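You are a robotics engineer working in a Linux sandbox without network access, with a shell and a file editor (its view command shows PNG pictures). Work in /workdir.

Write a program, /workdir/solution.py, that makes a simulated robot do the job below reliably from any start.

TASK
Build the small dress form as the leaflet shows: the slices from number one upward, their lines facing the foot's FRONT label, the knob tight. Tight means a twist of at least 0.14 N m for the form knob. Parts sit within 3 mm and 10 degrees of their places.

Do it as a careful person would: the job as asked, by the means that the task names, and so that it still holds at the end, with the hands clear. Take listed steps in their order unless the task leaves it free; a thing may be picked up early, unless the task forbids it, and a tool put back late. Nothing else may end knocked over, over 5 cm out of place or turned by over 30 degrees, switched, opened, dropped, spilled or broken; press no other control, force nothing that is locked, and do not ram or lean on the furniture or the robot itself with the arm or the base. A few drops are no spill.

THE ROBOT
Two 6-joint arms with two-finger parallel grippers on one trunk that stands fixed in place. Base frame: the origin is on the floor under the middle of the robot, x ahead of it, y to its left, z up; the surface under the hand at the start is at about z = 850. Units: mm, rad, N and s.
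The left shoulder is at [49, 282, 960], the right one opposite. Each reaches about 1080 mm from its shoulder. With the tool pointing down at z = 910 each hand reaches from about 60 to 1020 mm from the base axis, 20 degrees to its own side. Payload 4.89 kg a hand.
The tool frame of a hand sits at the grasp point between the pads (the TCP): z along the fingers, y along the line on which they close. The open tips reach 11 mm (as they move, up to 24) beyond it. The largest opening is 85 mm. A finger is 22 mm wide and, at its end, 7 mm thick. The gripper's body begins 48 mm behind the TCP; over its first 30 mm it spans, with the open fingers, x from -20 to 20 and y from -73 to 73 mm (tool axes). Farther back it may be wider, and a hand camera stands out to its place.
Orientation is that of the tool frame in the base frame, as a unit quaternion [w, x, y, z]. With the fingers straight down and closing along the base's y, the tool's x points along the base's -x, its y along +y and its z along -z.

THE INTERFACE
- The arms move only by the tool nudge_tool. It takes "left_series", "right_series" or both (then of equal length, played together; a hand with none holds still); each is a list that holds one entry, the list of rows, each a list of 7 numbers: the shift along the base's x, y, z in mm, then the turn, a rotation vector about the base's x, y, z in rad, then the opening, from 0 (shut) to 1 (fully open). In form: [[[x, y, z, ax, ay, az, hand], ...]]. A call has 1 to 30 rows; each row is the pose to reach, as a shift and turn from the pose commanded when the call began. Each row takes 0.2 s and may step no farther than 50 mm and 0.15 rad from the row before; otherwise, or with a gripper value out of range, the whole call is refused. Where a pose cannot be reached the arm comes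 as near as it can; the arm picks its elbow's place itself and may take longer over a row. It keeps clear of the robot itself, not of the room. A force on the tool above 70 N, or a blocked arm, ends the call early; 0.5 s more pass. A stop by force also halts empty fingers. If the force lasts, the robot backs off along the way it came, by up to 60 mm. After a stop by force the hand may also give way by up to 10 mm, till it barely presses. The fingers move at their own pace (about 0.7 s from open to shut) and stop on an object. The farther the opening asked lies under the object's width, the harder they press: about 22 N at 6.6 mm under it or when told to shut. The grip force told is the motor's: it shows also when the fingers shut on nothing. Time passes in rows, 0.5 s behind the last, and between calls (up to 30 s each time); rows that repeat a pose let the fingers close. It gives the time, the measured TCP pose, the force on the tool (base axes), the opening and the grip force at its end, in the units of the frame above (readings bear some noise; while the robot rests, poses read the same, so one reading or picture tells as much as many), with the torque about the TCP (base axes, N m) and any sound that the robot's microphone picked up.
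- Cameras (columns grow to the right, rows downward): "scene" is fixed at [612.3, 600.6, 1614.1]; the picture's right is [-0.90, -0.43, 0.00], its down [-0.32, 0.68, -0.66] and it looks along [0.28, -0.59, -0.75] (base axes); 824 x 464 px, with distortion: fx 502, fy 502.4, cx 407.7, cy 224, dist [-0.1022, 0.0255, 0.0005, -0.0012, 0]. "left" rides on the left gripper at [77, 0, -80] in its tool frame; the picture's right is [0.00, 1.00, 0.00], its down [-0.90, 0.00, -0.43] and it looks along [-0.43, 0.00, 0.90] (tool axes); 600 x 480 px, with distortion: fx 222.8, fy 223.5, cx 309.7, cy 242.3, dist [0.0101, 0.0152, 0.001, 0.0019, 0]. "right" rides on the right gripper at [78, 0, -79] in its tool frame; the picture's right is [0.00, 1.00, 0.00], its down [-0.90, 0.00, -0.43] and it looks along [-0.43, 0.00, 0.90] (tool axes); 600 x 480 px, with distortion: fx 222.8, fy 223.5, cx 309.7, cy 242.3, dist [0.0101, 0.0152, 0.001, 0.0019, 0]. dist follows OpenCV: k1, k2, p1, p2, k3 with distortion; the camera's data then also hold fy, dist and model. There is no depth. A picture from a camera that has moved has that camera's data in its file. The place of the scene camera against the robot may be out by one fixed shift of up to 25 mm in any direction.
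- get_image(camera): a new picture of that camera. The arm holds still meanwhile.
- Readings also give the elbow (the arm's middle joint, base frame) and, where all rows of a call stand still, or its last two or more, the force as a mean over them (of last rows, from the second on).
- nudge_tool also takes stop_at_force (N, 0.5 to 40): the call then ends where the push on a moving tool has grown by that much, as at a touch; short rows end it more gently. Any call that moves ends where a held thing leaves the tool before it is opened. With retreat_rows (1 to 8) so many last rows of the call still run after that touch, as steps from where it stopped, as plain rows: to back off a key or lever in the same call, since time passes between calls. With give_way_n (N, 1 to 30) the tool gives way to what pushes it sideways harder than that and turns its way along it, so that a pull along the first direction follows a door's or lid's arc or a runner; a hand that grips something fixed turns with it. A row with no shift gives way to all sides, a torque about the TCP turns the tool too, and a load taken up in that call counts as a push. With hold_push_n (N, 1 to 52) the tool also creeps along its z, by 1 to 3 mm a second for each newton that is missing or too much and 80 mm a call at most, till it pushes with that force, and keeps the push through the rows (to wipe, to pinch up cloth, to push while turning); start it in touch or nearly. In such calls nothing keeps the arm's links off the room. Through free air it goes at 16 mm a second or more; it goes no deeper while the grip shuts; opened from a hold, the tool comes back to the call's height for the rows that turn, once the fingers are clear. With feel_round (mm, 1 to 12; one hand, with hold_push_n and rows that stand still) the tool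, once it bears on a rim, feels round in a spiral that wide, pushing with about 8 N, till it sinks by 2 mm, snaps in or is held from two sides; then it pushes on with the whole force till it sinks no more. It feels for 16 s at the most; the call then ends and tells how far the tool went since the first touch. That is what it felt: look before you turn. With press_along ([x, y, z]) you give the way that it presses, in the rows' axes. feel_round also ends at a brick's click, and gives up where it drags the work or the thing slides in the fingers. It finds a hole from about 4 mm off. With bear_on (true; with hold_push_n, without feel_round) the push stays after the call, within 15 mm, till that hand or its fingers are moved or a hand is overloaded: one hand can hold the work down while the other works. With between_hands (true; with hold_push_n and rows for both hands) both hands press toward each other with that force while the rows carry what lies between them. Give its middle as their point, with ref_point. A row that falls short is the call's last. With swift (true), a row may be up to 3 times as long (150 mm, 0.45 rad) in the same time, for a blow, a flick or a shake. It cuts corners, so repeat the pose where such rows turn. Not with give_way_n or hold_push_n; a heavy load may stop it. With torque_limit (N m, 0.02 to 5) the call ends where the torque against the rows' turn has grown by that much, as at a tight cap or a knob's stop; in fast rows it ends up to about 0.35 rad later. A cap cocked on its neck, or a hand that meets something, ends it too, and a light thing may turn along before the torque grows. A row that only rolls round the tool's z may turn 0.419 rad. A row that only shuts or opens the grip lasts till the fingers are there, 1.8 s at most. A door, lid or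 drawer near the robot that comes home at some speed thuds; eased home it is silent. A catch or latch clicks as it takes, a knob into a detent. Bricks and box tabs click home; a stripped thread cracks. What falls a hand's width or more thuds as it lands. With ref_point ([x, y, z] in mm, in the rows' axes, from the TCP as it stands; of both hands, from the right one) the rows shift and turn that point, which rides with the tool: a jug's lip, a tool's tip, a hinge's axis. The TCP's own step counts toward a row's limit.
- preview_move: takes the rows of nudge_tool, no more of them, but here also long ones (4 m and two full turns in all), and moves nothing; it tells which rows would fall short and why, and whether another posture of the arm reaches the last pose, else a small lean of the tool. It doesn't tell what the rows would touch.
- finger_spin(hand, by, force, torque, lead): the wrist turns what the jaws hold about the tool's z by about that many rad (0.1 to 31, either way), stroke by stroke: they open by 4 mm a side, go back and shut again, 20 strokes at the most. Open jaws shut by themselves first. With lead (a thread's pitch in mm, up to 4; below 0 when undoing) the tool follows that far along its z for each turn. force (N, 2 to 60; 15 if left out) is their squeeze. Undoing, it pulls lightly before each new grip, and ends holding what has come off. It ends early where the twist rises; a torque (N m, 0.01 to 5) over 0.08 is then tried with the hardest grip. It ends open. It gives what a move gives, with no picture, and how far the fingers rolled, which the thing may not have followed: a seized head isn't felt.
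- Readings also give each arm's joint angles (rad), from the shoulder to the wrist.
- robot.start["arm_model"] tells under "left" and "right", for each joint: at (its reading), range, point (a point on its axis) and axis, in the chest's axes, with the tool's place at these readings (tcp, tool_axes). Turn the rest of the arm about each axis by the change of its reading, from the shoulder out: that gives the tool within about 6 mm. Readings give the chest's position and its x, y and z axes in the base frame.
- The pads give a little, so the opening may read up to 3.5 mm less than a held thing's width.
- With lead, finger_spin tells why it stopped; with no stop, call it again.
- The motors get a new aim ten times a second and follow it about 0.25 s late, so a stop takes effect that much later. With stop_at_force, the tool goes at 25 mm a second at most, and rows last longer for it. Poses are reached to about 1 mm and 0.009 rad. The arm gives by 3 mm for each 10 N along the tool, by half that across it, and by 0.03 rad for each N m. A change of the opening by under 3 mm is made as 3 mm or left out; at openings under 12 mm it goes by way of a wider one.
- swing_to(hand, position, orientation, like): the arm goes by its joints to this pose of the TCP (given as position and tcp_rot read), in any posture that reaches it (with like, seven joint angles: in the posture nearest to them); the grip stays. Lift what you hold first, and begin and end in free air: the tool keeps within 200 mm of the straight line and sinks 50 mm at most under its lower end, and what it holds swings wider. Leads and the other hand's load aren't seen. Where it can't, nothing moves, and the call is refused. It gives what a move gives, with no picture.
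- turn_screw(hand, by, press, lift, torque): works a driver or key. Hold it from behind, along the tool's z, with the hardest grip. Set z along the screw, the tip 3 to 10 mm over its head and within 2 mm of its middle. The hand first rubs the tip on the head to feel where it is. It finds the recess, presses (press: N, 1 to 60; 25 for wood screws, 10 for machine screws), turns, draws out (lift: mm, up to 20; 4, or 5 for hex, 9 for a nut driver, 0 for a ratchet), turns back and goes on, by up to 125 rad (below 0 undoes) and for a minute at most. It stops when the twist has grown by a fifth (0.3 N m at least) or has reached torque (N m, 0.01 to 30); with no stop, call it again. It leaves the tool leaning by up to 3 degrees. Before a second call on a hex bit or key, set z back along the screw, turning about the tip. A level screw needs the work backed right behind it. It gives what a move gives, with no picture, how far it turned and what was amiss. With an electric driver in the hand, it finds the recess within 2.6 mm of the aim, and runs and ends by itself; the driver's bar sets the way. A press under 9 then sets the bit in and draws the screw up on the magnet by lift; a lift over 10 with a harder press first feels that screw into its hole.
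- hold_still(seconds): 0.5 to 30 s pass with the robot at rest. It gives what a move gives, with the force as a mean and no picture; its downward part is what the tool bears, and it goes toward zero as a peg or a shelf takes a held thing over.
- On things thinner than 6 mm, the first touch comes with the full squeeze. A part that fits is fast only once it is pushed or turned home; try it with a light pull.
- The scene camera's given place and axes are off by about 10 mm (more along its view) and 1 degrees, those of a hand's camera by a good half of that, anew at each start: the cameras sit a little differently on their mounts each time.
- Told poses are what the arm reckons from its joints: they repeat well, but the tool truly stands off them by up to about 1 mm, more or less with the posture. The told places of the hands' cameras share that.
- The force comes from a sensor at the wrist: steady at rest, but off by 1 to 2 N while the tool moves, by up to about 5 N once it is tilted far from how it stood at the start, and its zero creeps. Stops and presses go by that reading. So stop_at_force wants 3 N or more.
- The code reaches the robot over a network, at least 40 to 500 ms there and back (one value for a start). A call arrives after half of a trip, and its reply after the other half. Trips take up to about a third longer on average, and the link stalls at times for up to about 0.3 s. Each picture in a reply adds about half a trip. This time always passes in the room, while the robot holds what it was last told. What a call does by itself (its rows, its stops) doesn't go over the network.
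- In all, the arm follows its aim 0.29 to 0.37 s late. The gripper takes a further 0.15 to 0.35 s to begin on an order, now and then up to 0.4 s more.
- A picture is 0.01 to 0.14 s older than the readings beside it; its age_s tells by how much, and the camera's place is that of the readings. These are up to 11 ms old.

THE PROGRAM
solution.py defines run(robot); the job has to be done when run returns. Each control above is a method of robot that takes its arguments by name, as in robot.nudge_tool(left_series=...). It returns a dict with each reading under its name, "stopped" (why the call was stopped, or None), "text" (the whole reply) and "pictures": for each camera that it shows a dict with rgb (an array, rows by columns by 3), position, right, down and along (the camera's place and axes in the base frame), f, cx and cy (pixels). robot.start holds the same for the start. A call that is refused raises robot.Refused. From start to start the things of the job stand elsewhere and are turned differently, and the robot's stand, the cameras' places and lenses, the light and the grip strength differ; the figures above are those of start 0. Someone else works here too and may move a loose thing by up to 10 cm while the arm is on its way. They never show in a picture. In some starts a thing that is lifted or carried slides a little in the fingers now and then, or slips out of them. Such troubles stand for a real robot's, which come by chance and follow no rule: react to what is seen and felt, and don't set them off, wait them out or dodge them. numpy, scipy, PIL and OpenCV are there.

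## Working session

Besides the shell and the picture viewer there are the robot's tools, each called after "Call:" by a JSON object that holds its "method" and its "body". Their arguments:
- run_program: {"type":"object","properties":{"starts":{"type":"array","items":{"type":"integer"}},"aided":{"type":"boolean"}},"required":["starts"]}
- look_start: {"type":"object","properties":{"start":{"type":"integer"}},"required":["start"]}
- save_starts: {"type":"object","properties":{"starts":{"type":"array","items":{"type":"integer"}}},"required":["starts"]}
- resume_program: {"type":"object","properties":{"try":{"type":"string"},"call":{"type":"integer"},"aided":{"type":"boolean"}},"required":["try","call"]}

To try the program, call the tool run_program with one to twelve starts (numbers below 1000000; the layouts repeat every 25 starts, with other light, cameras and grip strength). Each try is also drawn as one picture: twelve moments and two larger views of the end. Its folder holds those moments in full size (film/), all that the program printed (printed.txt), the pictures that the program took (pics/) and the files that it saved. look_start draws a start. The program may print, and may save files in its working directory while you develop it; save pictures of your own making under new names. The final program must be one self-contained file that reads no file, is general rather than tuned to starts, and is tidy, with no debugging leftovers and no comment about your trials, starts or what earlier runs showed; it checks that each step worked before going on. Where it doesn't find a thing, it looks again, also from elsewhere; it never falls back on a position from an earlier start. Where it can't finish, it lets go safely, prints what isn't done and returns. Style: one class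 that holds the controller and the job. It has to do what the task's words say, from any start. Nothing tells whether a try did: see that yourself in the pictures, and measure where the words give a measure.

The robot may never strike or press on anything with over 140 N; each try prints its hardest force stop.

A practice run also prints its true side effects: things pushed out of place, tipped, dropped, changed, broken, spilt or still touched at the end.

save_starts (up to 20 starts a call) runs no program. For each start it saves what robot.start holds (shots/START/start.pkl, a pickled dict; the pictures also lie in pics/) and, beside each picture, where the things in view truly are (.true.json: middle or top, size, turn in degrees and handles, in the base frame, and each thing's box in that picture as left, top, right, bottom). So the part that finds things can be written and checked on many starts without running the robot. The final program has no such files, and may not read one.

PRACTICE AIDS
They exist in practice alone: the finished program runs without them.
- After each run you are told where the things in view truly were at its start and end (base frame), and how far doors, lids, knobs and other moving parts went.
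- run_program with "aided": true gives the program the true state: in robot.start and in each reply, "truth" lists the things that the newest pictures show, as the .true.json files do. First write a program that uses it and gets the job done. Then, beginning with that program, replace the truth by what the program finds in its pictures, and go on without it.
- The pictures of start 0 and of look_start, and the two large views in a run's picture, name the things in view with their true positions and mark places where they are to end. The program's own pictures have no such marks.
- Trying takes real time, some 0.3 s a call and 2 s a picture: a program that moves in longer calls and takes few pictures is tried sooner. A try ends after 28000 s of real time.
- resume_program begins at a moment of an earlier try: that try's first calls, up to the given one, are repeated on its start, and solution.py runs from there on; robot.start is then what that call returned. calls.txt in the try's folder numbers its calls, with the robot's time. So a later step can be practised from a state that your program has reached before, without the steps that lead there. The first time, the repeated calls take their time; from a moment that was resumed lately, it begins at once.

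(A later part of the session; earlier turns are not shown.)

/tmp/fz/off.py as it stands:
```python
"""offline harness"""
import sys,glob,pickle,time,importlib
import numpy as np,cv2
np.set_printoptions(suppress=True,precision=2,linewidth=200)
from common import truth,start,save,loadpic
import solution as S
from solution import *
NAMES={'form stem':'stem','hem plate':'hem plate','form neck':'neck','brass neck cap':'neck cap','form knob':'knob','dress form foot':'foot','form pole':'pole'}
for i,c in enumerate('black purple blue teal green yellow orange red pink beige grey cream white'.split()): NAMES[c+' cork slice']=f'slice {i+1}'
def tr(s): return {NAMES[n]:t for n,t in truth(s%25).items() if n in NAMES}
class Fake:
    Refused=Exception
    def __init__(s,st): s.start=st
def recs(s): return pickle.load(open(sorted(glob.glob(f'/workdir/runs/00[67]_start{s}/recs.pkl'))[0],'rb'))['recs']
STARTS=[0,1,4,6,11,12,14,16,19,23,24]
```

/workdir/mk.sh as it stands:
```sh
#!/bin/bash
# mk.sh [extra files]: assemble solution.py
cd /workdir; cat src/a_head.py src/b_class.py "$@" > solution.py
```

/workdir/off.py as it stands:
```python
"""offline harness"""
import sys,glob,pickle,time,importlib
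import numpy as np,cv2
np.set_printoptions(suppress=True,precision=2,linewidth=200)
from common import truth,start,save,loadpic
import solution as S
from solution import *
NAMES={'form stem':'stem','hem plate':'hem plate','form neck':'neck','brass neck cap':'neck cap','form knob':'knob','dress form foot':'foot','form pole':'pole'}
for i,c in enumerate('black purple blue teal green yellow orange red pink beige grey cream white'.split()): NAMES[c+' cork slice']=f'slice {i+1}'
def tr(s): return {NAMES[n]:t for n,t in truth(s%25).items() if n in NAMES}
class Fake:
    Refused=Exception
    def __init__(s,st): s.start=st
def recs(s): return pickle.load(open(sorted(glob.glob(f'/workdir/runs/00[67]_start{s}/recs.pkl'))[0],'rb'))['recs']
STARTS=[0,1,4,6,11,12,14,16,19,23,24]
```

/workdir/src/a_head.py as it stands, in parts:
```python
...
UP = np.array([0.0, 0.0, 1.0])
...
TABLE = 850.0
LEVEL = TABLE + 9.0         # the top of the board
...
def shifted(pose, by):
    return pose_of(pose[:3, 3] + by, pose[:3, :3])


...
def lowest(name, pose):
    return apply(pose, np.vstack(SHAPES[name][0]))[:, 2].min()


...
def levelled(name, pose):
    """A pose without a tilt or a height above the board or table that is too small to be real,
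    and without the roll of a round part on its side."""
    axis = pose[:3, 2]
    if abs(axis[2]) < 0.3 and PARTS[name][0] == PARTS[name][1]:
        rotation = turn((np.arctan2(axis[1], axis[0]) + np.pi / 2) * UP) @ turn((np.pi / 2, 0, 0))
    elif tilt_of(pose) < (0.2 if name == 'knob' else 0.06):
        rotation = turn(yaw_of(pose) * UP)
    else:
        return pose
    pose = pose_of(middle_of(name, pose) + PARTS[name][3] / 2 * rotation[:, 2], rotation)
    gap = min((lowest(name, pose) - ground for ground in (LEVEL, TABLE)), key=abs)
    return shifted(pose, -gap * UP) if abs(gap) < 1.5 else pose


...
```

```bash
cd /workdir && python3 - <<'E'
p='src/a_head.py'; s=open(p).read()
old='''    gap = min((lowest(name, pose) - ground for ground in (LEVEL, TABLE)), key=abs)
    return shifted(pose, -gap * UP) if abs(gap) < 1.5 else pose
'''
new='''    bottom = lowest(name, pose)
    ground = TABLE if bottom < TABLE + 1.5 else LEVEL if -3 < bottom - LEVEL < 4 else bottom
    return shifted(pose, (ground - bottom) * UP)
'''
assert old in s; open(p,'w').write(s.replace(old,new))
E
./mk.sh; cat dry.py | head -80; cat fz2.py; (OMP_NUM_THREADS=1 timeout 560 python3 dry.py 0 1 2 3 4 5 6 7 8 9 10 11 12 > /tmp/dry1.txt 2>&1 &) ; OMP_NUM_THREADS=1 timeout 560 python3 dry.py 13 14 15 16 17 18 19 20 21 22 23 24 > /tmp/dry2.txt 2>&1; sleep 15; cat /tmp/dry1.txt /tmp/dry2.txt | cut -c1-200 | tail -60
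```

```text
from off import *
from multiprocessing import Pool
import traceback
cv2.setNumThreads(1)
D=pickle.load(open('det.pkl','rb'))
S.fit=lambda shape,pose,*a,**k:(pose,1.0); S.facing=lambda *a:1; S.scan=lambda sh,poses,*a:poses[0]; S.hide=lambda *a:None; S.likeness=lambda n,p,v:p[2,3]
S.find_rests=lambda P,v:[flat_pose((*apply(P,z*UP)[:2],870),np.arctan2(P[1,2],P[0,2])) for z in (46.5,206.5)]
class Dry(DressForm):
    def measured(s,h): return s.aim[h] if hasattr(s,'aim') else DressForm.measured(s,h)
    def play(s,h,poses,**g):
        for p in poses:
            if s.links(h,p) is None: s.log.append(f'REACH {h} {p[:3,3].round()} {p[:3,2]} '+' '.join(f.name for f in traceback.extract_stack()[-7:-3])); break
        s.aim[h]=poses[-1]; s.reading=dict(s.reading,stopped=None); s.reading[h+'_width']=max(s.opening[h],s.w); s.calls+=1; s.reading[h+'_ft_torque']=[0,0,0.3*(len(poses)==18)]; s.reading[h+'_width']=44 if s.opening[h]==0 and h=='left' and len(s.built)==18 and s.grip['right'] else s.reading[h+'_width']; s.trace(h,poses); return g.get('stop_at_force')==5 and len(s.built)==0 and s.aim[h][2,3]<(s.seat('pole')@s.grip[h].pose)[2,3]
    def route(s,h,g):
        try:
            t=time.time(); w=DressForm.route(s,h,g); t=time.time()-t
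            if t>1 or len(w)>4: s.log.append(f'(route {len(w)} {t:.0f}s)')
            return w
        except RuntimeError:
            f=lambda p:f'{p[:3,3].round()} hd{np.degrees(np.arctan2(p[0,1],-p[1,1])):.0f} ln{np.degrees(np.arctan2(p[2,0],-p[2,2])):.0f} c{s.clearance(h,p,s.opening[h],s.grip[h]):.1f}'
            s.log.append(f'<{s.built[-1:]} {f(s.aim[h])} -> {f(g)}>'); raise
    def trace(s,h,poses):
        if h=='left' and len(s.built)==18 and s.grip['right'] and s.opening[h]==0: s.log.append(f'hold {s.clearance(h,poses[-1],70):.1f} {s.clearance(h,poses[-1],46):.1f}')
    def find(s,n): s.log.append('find')
    def look(s,h): return SimpleNamespace(hand=h,tool=s.aim[h])
    def plan(s,n):
        t=time.time(); w=DressForm.plan(s,n); s.w=w.grip.width; t=time.time()-t
        tool=w.goal@w.grip.pose
        s.log.append(f"{w.grip.name.replace('slice ','s')}:{w.hand[0]}{w.grip.lean}"+('n' if w.grip.opening-w.grip.width<10 else '')+('' if w.final else '>')+(f'[{t:.0f}s]' if t>2 else '')); return w
def world(s):
    T=tr(s); c=np.array(T['pole']['centre'],float); F=c+[126,6,0]; W={'foot':flat_pose((F[0],F[1],893),-np.pi/2)}
    R=turn((np.pi/2,0,0)); W['pole']=pose_of(c-132*R[:,2],R)
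    for n,t in T.items():
        if n in PARTS and n!='foot': W[n]=flat_pose(np.array(t['centre'])+[0,0,PARTS[n][3]/2],np.radians(t['yaw']))
    rng=np.random.default_rng(s)
    for n,p in (('neck',(140,-120,866)),('neck cap',(140,30,858)),('knob',(53,-170,885))):
        if n not in W: W[n]=flat_pose((F[0]+p[0],F[1]+p[1],p[2]),rng.uniform(0,6))
    if s in D:
        for n in ('neck','neck cap','knob','stem'): W[n]=levelled(n,D[s][0][n])
    if s==11: W['hem plate']=pose_of((686,406,868),turn((0,0,-1.45))@turn((0,-0.22,0)))
    return W,F
def one(s):
    d=Dry(Fake(start(s))); d.log=[]; d.calls=0; d.w=0; W,F=world(s); t0=time.time()
    try:
        d.board=pose_of((F[0]-35,F[1],859)); d.note(W); d.note_fixtures([])
        n=len(d.sweep(SURVEY)); d.log.append(f'views{n}')
        for name in ['pole',*STACK,'knob']: d.add(name)
        [d.go(h,d.rest(h)) for h in SIDE]
        n=len(d.sweep(SEARCH)); d.log.append(f'views{n}')
    except Exception as e: d.log.append('FAIL '+(str(e) if isinstance(e,RuntimeError) else traceback.format_exc())+' @'+' '.join(f.name for f in traceback.extract_tb(e.__traceback__)))
    return f'{s} {time.time()-t0:.0f}s {d.calls}c '+' '.join(x for x in d.log if not (x[0]=='s' and x.endswith('55') and (x[-3]=='l')==(x[1]=='t' or int(x[1:x.index(":")])%2==0)))
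if __name__=='__main__':
    for r in Pool(2).imap(one,[int(a) for a in sys.argv[1:]] or range(25)): print(r,flush=True)
import sys
import fuzz
from fuzz import *
from collections import Counter
_plan=DressForm.plan
def plan(s,n):
    try: return _plan(s,n)
    except RuntimeError:
        pose=s.things[n]; print(n,(pose-s.board)[:3,3].round(1),np.degrees(yaw_of(pose)).round(),'abs',pose[:3,3].round())
        gaps={o:cdist(apply(pose,CLOUDS[n]),apply(p,CLOUDS[o])).min() for o,p in s.things.items() if o not in ('foot','pole',*s.built)}
        for o in sorted(gaps,key=gaps.get):
            if gaps[o]>40: break
            P=s.things[o]; R=[]
            for h,g in product(SIDE,grips_for(o,P)):
                t=P@g.pose; R.append((round(s.room(h,g,P),1) if s.links(h,t,2.8) is not None else -9,h,g.lean,int(np.degrees(np.arctan2(t[0,1],-t[1,1]))+180),round(g.opening)))
            R.sort(reverse=True); print('   ',o,round(gaps[o]),(P-s.board)[:2,3].round(),sum(r[0]>1.5 for r in R),[(float(r[0]),*r[1:]) for r in R[:3]])
        raise
DressForm.plan=plan
for r in Pool(2).imap(case,[int(a) for a in sys.argv[1:]]): print(r[:150],flush=True)
                          ~~~~~~~~~~~~~~~^^^^^^^^^^^^^^^^^^
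  File "/workdir/solution.py", line 1193, in check_load
    ray = (pose - view.camera)[:3, 3] / distance(pose, view.camera)
                  ^^^^^^^^^^^
AttributeError: 'types.SimpleNamespace' object has no attribute 'camera'
 @one add tighten start_knob check_load
22 51s 339c views16 pole:r30 stem:r55 (route 3 17s) hem plate:l55 (route 3 2s) s4:l25>[3s] (route 3 1s) (route 3 4s) s12:l48 neck:r48 neck cap:l55 knob:r-42 hold 9.7 0.7 FAIL Traceback (most recent ca
  File "/workdir/dry.py", line 47, in one
    for name in ['pole',*STACK,'knob']: d.add(name)
                                        ~~~~~^^^^^^
  File "/workdir/solution.py", line 1411, in add
    {'pole': self.insert_pole, 'knob': self.tighten}.get(name, self.thread)(self.fetch(name))
    ~~~~~~~~~~~~~~~~~~~~~~~~~~~~~~~~~~~~~~~~~~~~~~~~~~~~~~~~~~~~~~~~~~~~~~~^^^^^^^^^^^^^^^^^^
  File "/workdir/solution.py", line 1403, in tighten
    self.tight = self.screw_down(way, self.start_knob(hand, hover))
                                      ~~~~~~~~~~~~~~~^^^^^^^^^^^^^
  File "/workdir/solution.py", line 1350, in start_knob
    hide(views[-1], apply(self.check_load(hand, views[-1:]), CLOUDS['knob']))
                          ~~~~~~~~~~~~~~~^^^^^^^^^^^^^^^^^^
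  File "/workdir/solution.py", line 1193, in check_load
    ray = (pose - view.camera)[:3, 3] / distance(pose, view.camera)
                  ^^^^^^^^^^^
AttributeError: 'types.SimpleNamespace' object has no attribute 'camera'
 @one add tighten start_knob check_load
23 38s 335c views16 pole:r30 stem:l-25> find hem plate:l55n (route 3 2s) s4:l60 (route 3 12s) neck:r55 neck cap:l55 knob:r-42 hold 9.7 0.7 FAIL Traceback (most recent call last):
  File "/workdir/dry.py", line 47, in one
    for name in ['pole',*STACK,'knob']: d.add(name)
                                        ~~~~~^^^^^^
  File "/workdir/solution.py", line 1411, in add
    {'pole': self.insert_pole, 'knob': self.tighten}.get(name, self.thread)(self.fetch(name))
    ~~~~~~~~~~~~~~~~~~~~~~~~~~~~~~~~~~~~~~~~~~~~~~~~~~~~~~~~~~~~~~~~~~~~~~~^^^^^^^^^^^^^^^^^^
  File "/workdir/solution.py", line 1403, in tighten
    self.tight = self.screw_down(way, self.start_knob(hand, hover))
                                      ~~~~~~~~~~~~~~~^^^^^^^^^^^^^
  File "/workdir/solution.py", line 1350, in start_knob
    hide(views[-1], apply(self.check_load(hand, views[-1:]), CLOUDS['knob']))
                          ~~~~~~~~~~~~~~~^^^^^^^^^^^^^^^^^^
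  File "/workdir/solution.py", line 1193, in check_load
    ray = (pose - view.camera)[:3, 3] / distance(pose, view.camera)
                  ^^^^^^^^^^^
AttributeError: 'types.SimpleNamespace' object has no attribute 'camera'
 @one add tighten start_knob check_load
24 26s 334c views16 pole:r30 hem plate:l60 (route 3 3s) s5:r48 s9:r48 s13:r0>[3s] neck:r48 (route 2 3s) (route 3 2s) neck cap:l55 knob:r-42 hold 9.7 0.7 FAIL Traceback (most recent call last):
  File "/workdir/dry.py", line 47, in one
    for name in ['pole',*STACK,'knob']: d.add(name)
                                        ~~~~~^^^^^^
  File "/workdir/solution.py", line 1411, in add
    {'pole': self.insert_pole, 'knob': self.tighten}.get(name, self.thread)(self.fetch(name))
    ~~~~~~~~~~~~~~~~~~~~~~~~~~~~~~~~~~~~~~~~~~~~~~~~~~~~~~~~~~~~~~~~~~~~~~~^^^^^^^^^^^^^^^^^^
  File "/workdir/solution.py", line 1403, in tighten
    self.tight = self.screw_down(way, self.start_knob(hand, hover))
                                      ~~~~~~~~~~~~~~~^^^^^^^^^^^^^
  File "/workdir/solution.py", line 1350, in start_knob
    hide(views[-1], apply(self.check_load(hand, views[-1:]), CLOUDS['knob']))
                          ~~~~~~~~~~~~~~~^^^^^^^^^^^^^^^^^^
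  File "/workdir/solution.py", line 1193, in check_load
    ray = (pose - view.camera)[:3, 3] / distance(pose, view.camera)
                  ^^^^^^^^^^^
AttributeError: 'types.SimpleNamespace' object has no attribute 'camera'
 @one add tighten start_knob check_load
```

```bash
cd /workdir && sed -i 's/def look(s,h): return SimpleNamespace(hand=h,tool=s.aim\[h\])/def look(s,h): return SimpleNamespace(hand=h,tool=s.aim[h],camera=s.aim[h]@s.mount[h])/' dry.py && OMP_NUM_THREADS=1 timeout 570 python3 dry.py 2>&1 | cut -c1-260 | tail -40
```

```text
0 33s 403c views16 pole:r30 stem:l-35> hem plate:l48n REACH left [ 866.  -65. 1162.] [ 0.   -0.82 -0.57] worker one add thread REACH left [ 866.  -65. 1159.] [ 0.   -0.82 -0.57] one add thread rise s4:l0> REACH left [ 864.  -64. 1162.] [ 0.   -0.82 -0.57] work
1 43s 391c views16 pole:r30 hem plate:l48n (route 3 3s) REACH left [ 866.  -65. 1162.] [ 0.   -0.82 -0.57] worker one add thread REACH left [ 866.  -65. 1159.] [ 0.   -0.82 -0.57] one add thread rise (route 3 18s) REACH left [ 864.  -64. 1162.] [ 0.   -0.82 -0
2 25s 382c views16 pole:r30 (route 3 3s) hem plate:r55 (route 3 1s) s4:l25> (route 3 6s) s8:l48 s11:r25> s12:l48 s13:r25> neck:r55 neck cap:l55 knob:r-42 hold 9.7 0.7 views9
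3 21s 384c views16 pole:r30 stem:l-25> hem plate:r55 (route 3 5s) s5:r25>[3s] s7:r48 s9:r48 neck:r25> neck:r55 neck cap:l55 knob:r-42 hold 9.7 0.7 views10
4 17s 384c views16 pole:r30 stem:l0> hem plate:r55n (route 3 2s) s4:l25> neck:l40> find neck:r55 neck cap:l55 knob:r-42 hold 9.7 0.7 views10
5 19s 381c views16 pole:r30 stem:l-25> hem plate:l55 s5:r0> s6:l48n (route 3 4s) s13:r0> neck:r55 neck cap:l55 knob:r-42 hold 9.7 0.7 views8
6 19s 382c views16 pole:r30 stem:l25> hem plate:l60 s3:r48 s9:r48 (route 3 2s) (route 2 2s) neck:r25> neck:r55 neck cap:l25> neck cap:l55 knob:r-42 hold 9.7 0.7 views10
7 15s 382c views16 pole:r30 hem plate:l60 s1:r0> s1:l55 s2:l0> s5:r25>[2s] s9:r48 s12:l48 neck:r48 neck cap:l55 knob:r-42 hold 9.7 0.7 views10
8 31s 425c views16 pole:r30 hem plate:l55n (route 3 5s) s2:l25> s2:r55 s4:l25> s4:l60 REACH left [ 864. -103. 1161.] [ 0.   -0.87 -0.5 ] worker one add thread REACH left [ 864. -103. 1159.] [ 0.   -0.87 -0.5 ] one add thread rise (route 2 4s) s8:l25>[3s] s8:l6
9 26s 381c views16 pole:r30 hem plate:r55 (route 3 3s) s1:r0> s5:l55 (route 3 7s) s9:r48 REACH right [ 858.   22. 1163.] [ 0.    0.74 -0.67] worker one add thread s10:l25> s13:r0> neck:r48 neck cap:l55 knob:r-42 hold 9.7 0.7 views8
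10 29s 397c views16 pole:r30 hem plate:r55 (route 3 3s) s4:l25> s5:r25>[3s] s10:l25> (route 3 1s) neck:r25> (route 3 3s) neck:r55 (route 2 1s) neck cap:l55 knob:r-42 hold 9.7 0.7 views10
11 28s 415c views16 pole:r30 (route 3 3s) hem plate:l25> find hem plate:l55 s4:l25> s8:l25>[3s] s9:r0> s11:r25> neck:r25> (route 3 2s) neck:r55 neck cap:l55 knob:r-42 hold 9.7 0.7 views10
12 27s 425c views16 pole:r30 stem:l25> hem plate:r55 (route 3 4s) s2:l25> REACH left [ 866.  -65. 1162.] [ 0.   -0.82 -0.57] worker one add thread REACH left [ 866.  -65. 1159.] [ 0.   -0.82 -0.57] one add thread rise s4:l25> REACH left [ 864.  -64. 1162.] [ 0
13 16s 366c views16 pole:r30 hem plate:l60 s4:l25> s8:l48 REACH left [ 861.  -24. 1164.] [ 0.   -0.74 -0.67] worker one add thread REACH left [ 861.  -24. 1161.] [ 0.   -0.74 -0.67] one add thread rise s9:r48 (route 2 1s) s12:l48 REACH left [ 864.  -13. 1164.]
14 23s 381c views16 pole:r30 stem:l-35> find hem plate:l55 (route 3 2s) (route 3 7s) s4:l0> s8:l25> s8:l48 REACH left [ 861.  -14. 1164.] [ 0.   -0.74 -0.67] worker one add thread REACH left [ 861.  -14. 1161.] [ 0.   -0.74 -0.67] one add thread rise s9:r48 s1
15 23s 376c views16 pole:r30 (route 4 3s) hem plate:l55 s4:l25> s8:l48 (route 3 5s) s13:r25> neck:r55 neck cap:l55 knob:r-42 hold 9.7 0.7 views10
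16 21s 388c views16 pole:r30 hem plate:l55 s3:r48 s5:r25>[3s] s9:r48 s12:l48 s13:r25> neck:r55 (route 3 2s) neck cap:l25> neck cap:l55 knob:r-42 hold 9.7 0.7 views10
17 15s 381c views16 pole:r30 stem:l40> hem plate:l55 s2:l0> s3:r48 s4:l0> s7:r48 s9:r48 neck:r48 neck cap:l55 knob:r-42 hold 9.7 0.7 views10
18 26s 421c views16 pole:r30 stem:l-25> hem plate:r55 (route 2 3s) s1:r0> REACH left [ 866.  -65. 1162.] [ 0.   -0.82 -0.57] worker one add thread REACH left [ 866.  -65. 1159.] [ 0.   -0.82 -0.57] one add thread rise s4:l25> REACH left [ 864.  -64. 1162.] [ 0
19 17s 385c views16 pole:r30 hem plate:l55 s2:l25n> s5:r0> s9:r48 REACH right [ 858.   22. 1163.] [ 0.    0.74 -0.67] worker one add thread s10:l25n> s13:r0> neck:r55 neck cap:l55 knob:r-42 hold 9.7 0.7 views8
20 32s 372c views16 pole:r40 stem:r55 (route 4 13s) hem plate:r55 s4:l25> s7:r48 neck:r55 neck cap:l40> (route 3 3s) neck cap:l55 (route 3 1s) knob:r-42 hold 9.7 0.7 views10
21 22s 395c views16 pole:r30 hem plate:l48>[2s] hem plate:r55 s5:r25>[3s] s6:l25>[3s] s9:r48 neck:r55 neck cap:l25> neck cap:l55 knob:r-42 hold 9.7 0.7 views10
22 25s 365c views16 pole:r30 stem:r55 (route 3 8s) hem plate:l55 (route 3 1s) s4:l25> (route 3 2s) s12:l48 neck:r48 neck cap:l55 knob:r-42 hold 9.7 0.7 views10
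23 18s 359c views16 pole:r30 stem:l-25> find hem plate:l55n (route 3 1s) s4:l60 (route 3 6s) neck:r55 neck cap:l55 knob:r-42 hold 9.7 0.7 views9
24 17s 359c views16 pole:r30 hem plate:l60 (route 3 2s) s5:r48 s9:r48 s13:r0> neck:r48 (route 2 2s) neck cap:l55 knob:r-42 hold 9.7 0.7 views10
```

```bash
cd /workdir && cat fuzz.py | head -60; OMP_NUM_THREADS=1 timeout 570 python3 fz2.py 85 88 148 159 162 195 204 232 241 257 274 291 346 355 2>&1 | cut -c1-220 | tail -60
```

```text
"""dry run with one part displaced"""
import sys
from dry import *
def case(k):
    rng=np.random.default_rng(k); s=k%25; W,F=world(s)
    d=Dry(Fake(start(s))); d.log=[]; d.calls=0; d.w=0; t0=time.time()
    d.board=pose_of((F[0]-35,F[1],859)); d.note(W); d.note_fixtures([])
    names=[n for n in W if n!='foot' and n!='pole']
    name=names[rng.integers(len(names))] if rng.random()<0.6 else rng.choice(['stem','neck','neck cap','knob','hem plate'])
    stage=ORDER.index(name)
    for _ in range(500):
        a=rng.uniform(0,6.283); r=rng.uniform(30,100); P=shifted(W[name],(r*np.cos(a),r*np.sin(a),0))
        pts=apply(P,CLOUDS[name]); rel=pts-d.board[:3,3]
        on=(np.abs(rel[:,0])<126)&(np.abs(rel[:,1])<426); was=lowest(name,W[name])>855
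        if (was and on.mean()<0.8) or (not was and on.any()) or rel[:,0].max()>255: continue
        others=np.vstack([apply(p,CLOUDS[n]) for n,p in W.items() if n!=name]+d.fixtures[2:])
        if cdist(pts[:,:2],others[:,:2]).min()>3: break
    else: return f'{k} no spot'
    W[name]=P; d.note(W)
    try:
        for n in ORDER[:stage+1]: d.add(n)
    except Exception as e: d.log.append('FAIL '+(str(e) if isinstance(e,RuntimeError) else traceback.format_exc())+' @'+' '.join(f.name for f in traceback.extract_tb(e.__traceback__)))
    bad=[x for x in d.log if x.startswith(('FAIL','REACH','<'))]
    return f"{k} L{s} {name} {(P-d.board)[:2,3].round()} {time.time()-t0:.0f}s "+' '.join(bad or [x for x in d.log if '>' in x or '[' in x])
if __name__=='__main__':
    for r in Pool(2).imap_unordered(case,[int(a) for a in sys.argv[2:]] or range(*map(int,sys.argv[1].split(':')))): print(r,flush=True)
85 L10 neck cap [237. -28.] 24s FAIL the neck cap lies where no hand can take it @case add fetch plan plan plan
88 L13 neck cap [146. -42.] 15s REACH left [ 861.  -24. 1164.] [ 0.   -0.74 -0.67] worker case add thread REACH left [ 861.  -24. 1161.] [ 0.   -0.74 
148 L23 neck cap [109.  37.] 29s stem:l-25> neck cap:l40n>[9s]
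159 L9 neck cap [143.  69.] 28s REACH right [ 858.   22. 1163.] [ 0.    0.74 -0.67] worker case add thread FAIL the neck cap lies where no hand can ta
162 L12 neck cap [229. 109.] 35s REACH left [ 866.  -65. 1162.] [ 0.   -0.82 -0.57] worker case add thread REACH left [ 866.  -65. 1159.] [ 0.   -0.82
195 L20 slice 1 [ -32. -285.] 20s s3:r25>[3s] s1:r40n>[2s]
204 L4 neck cap [146. 104.] 18s stem:l0> s4:l25> neck:l40> neck cap:l-25>
232 L7 neck [142. -83.] 21s s1:r0> s2:l0> s5:r25>[2s] neck:r-42n>[6s]
241 L16 slice 1 [ -34. -241.] 27s FAIL the slice 1 could not be taken @case add fetch
257 L7 neck cap [226.  13.] 17s s1:r0> s2:l0> s5:r25>[2s] neck cap:l40n>
274 L24 stem [142.  12.] 6s stem:l25n>[4s]
291 L16 slice 1 [ -32. -268.] 8s s3:r25>[3s] s1:r25n>[3s]
neck cap [237.4 -28.4  -1. ] 71.0 abs [1007.  -58.  858.]
    neck cap 0 [237. -28.] 0 [(-9.0, 'right', 60, 356, 49), (-9.0, 'right', 60, 341, 49), (-9.0, 'right', 60, 326, 49)]
neck cap [142.7  68.6  -1. ] 99.0 abs [963.  89. 858.]
    neck cap 0 [143.  69.] 0 [(-2.6, 'left', -42, 338, 49), (-6.6, 'left', 25, 143, 49), (-6.6, 'left', 25, 128, 49)]
neck cap [145.5 -42.5  -1. ] -66.0 abs [966. -72. 858.]
    neck cap 0 [146. -42.] 0 [(-6.6, 'right', 25, 249, 49), (-6.6, 'right', 25, 234, 49), (-6.6, 'right', -25, 69, 49)]
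346 L21 slice 11 [ -55. -240.] 18s hem plate:l48> s1:r-25n>[3s] s5:r0>[3s] s6:l25>[2s]
355 L5 slice 1 [ -29. -268.] 12s stem:l-25> s3:r25>[3s] s5:r0>[3s] s1:r40n>[2s]
```

```bash
cd /workdir && cp src/a_head.py src/a_head.v30 && cp src/b_class.py src/b_class.v30 && ./mk.sh src/z_dev.py && python3 -c "import ast;ast.parse(open('solution.py').read())"
```

```text
(no output)
```

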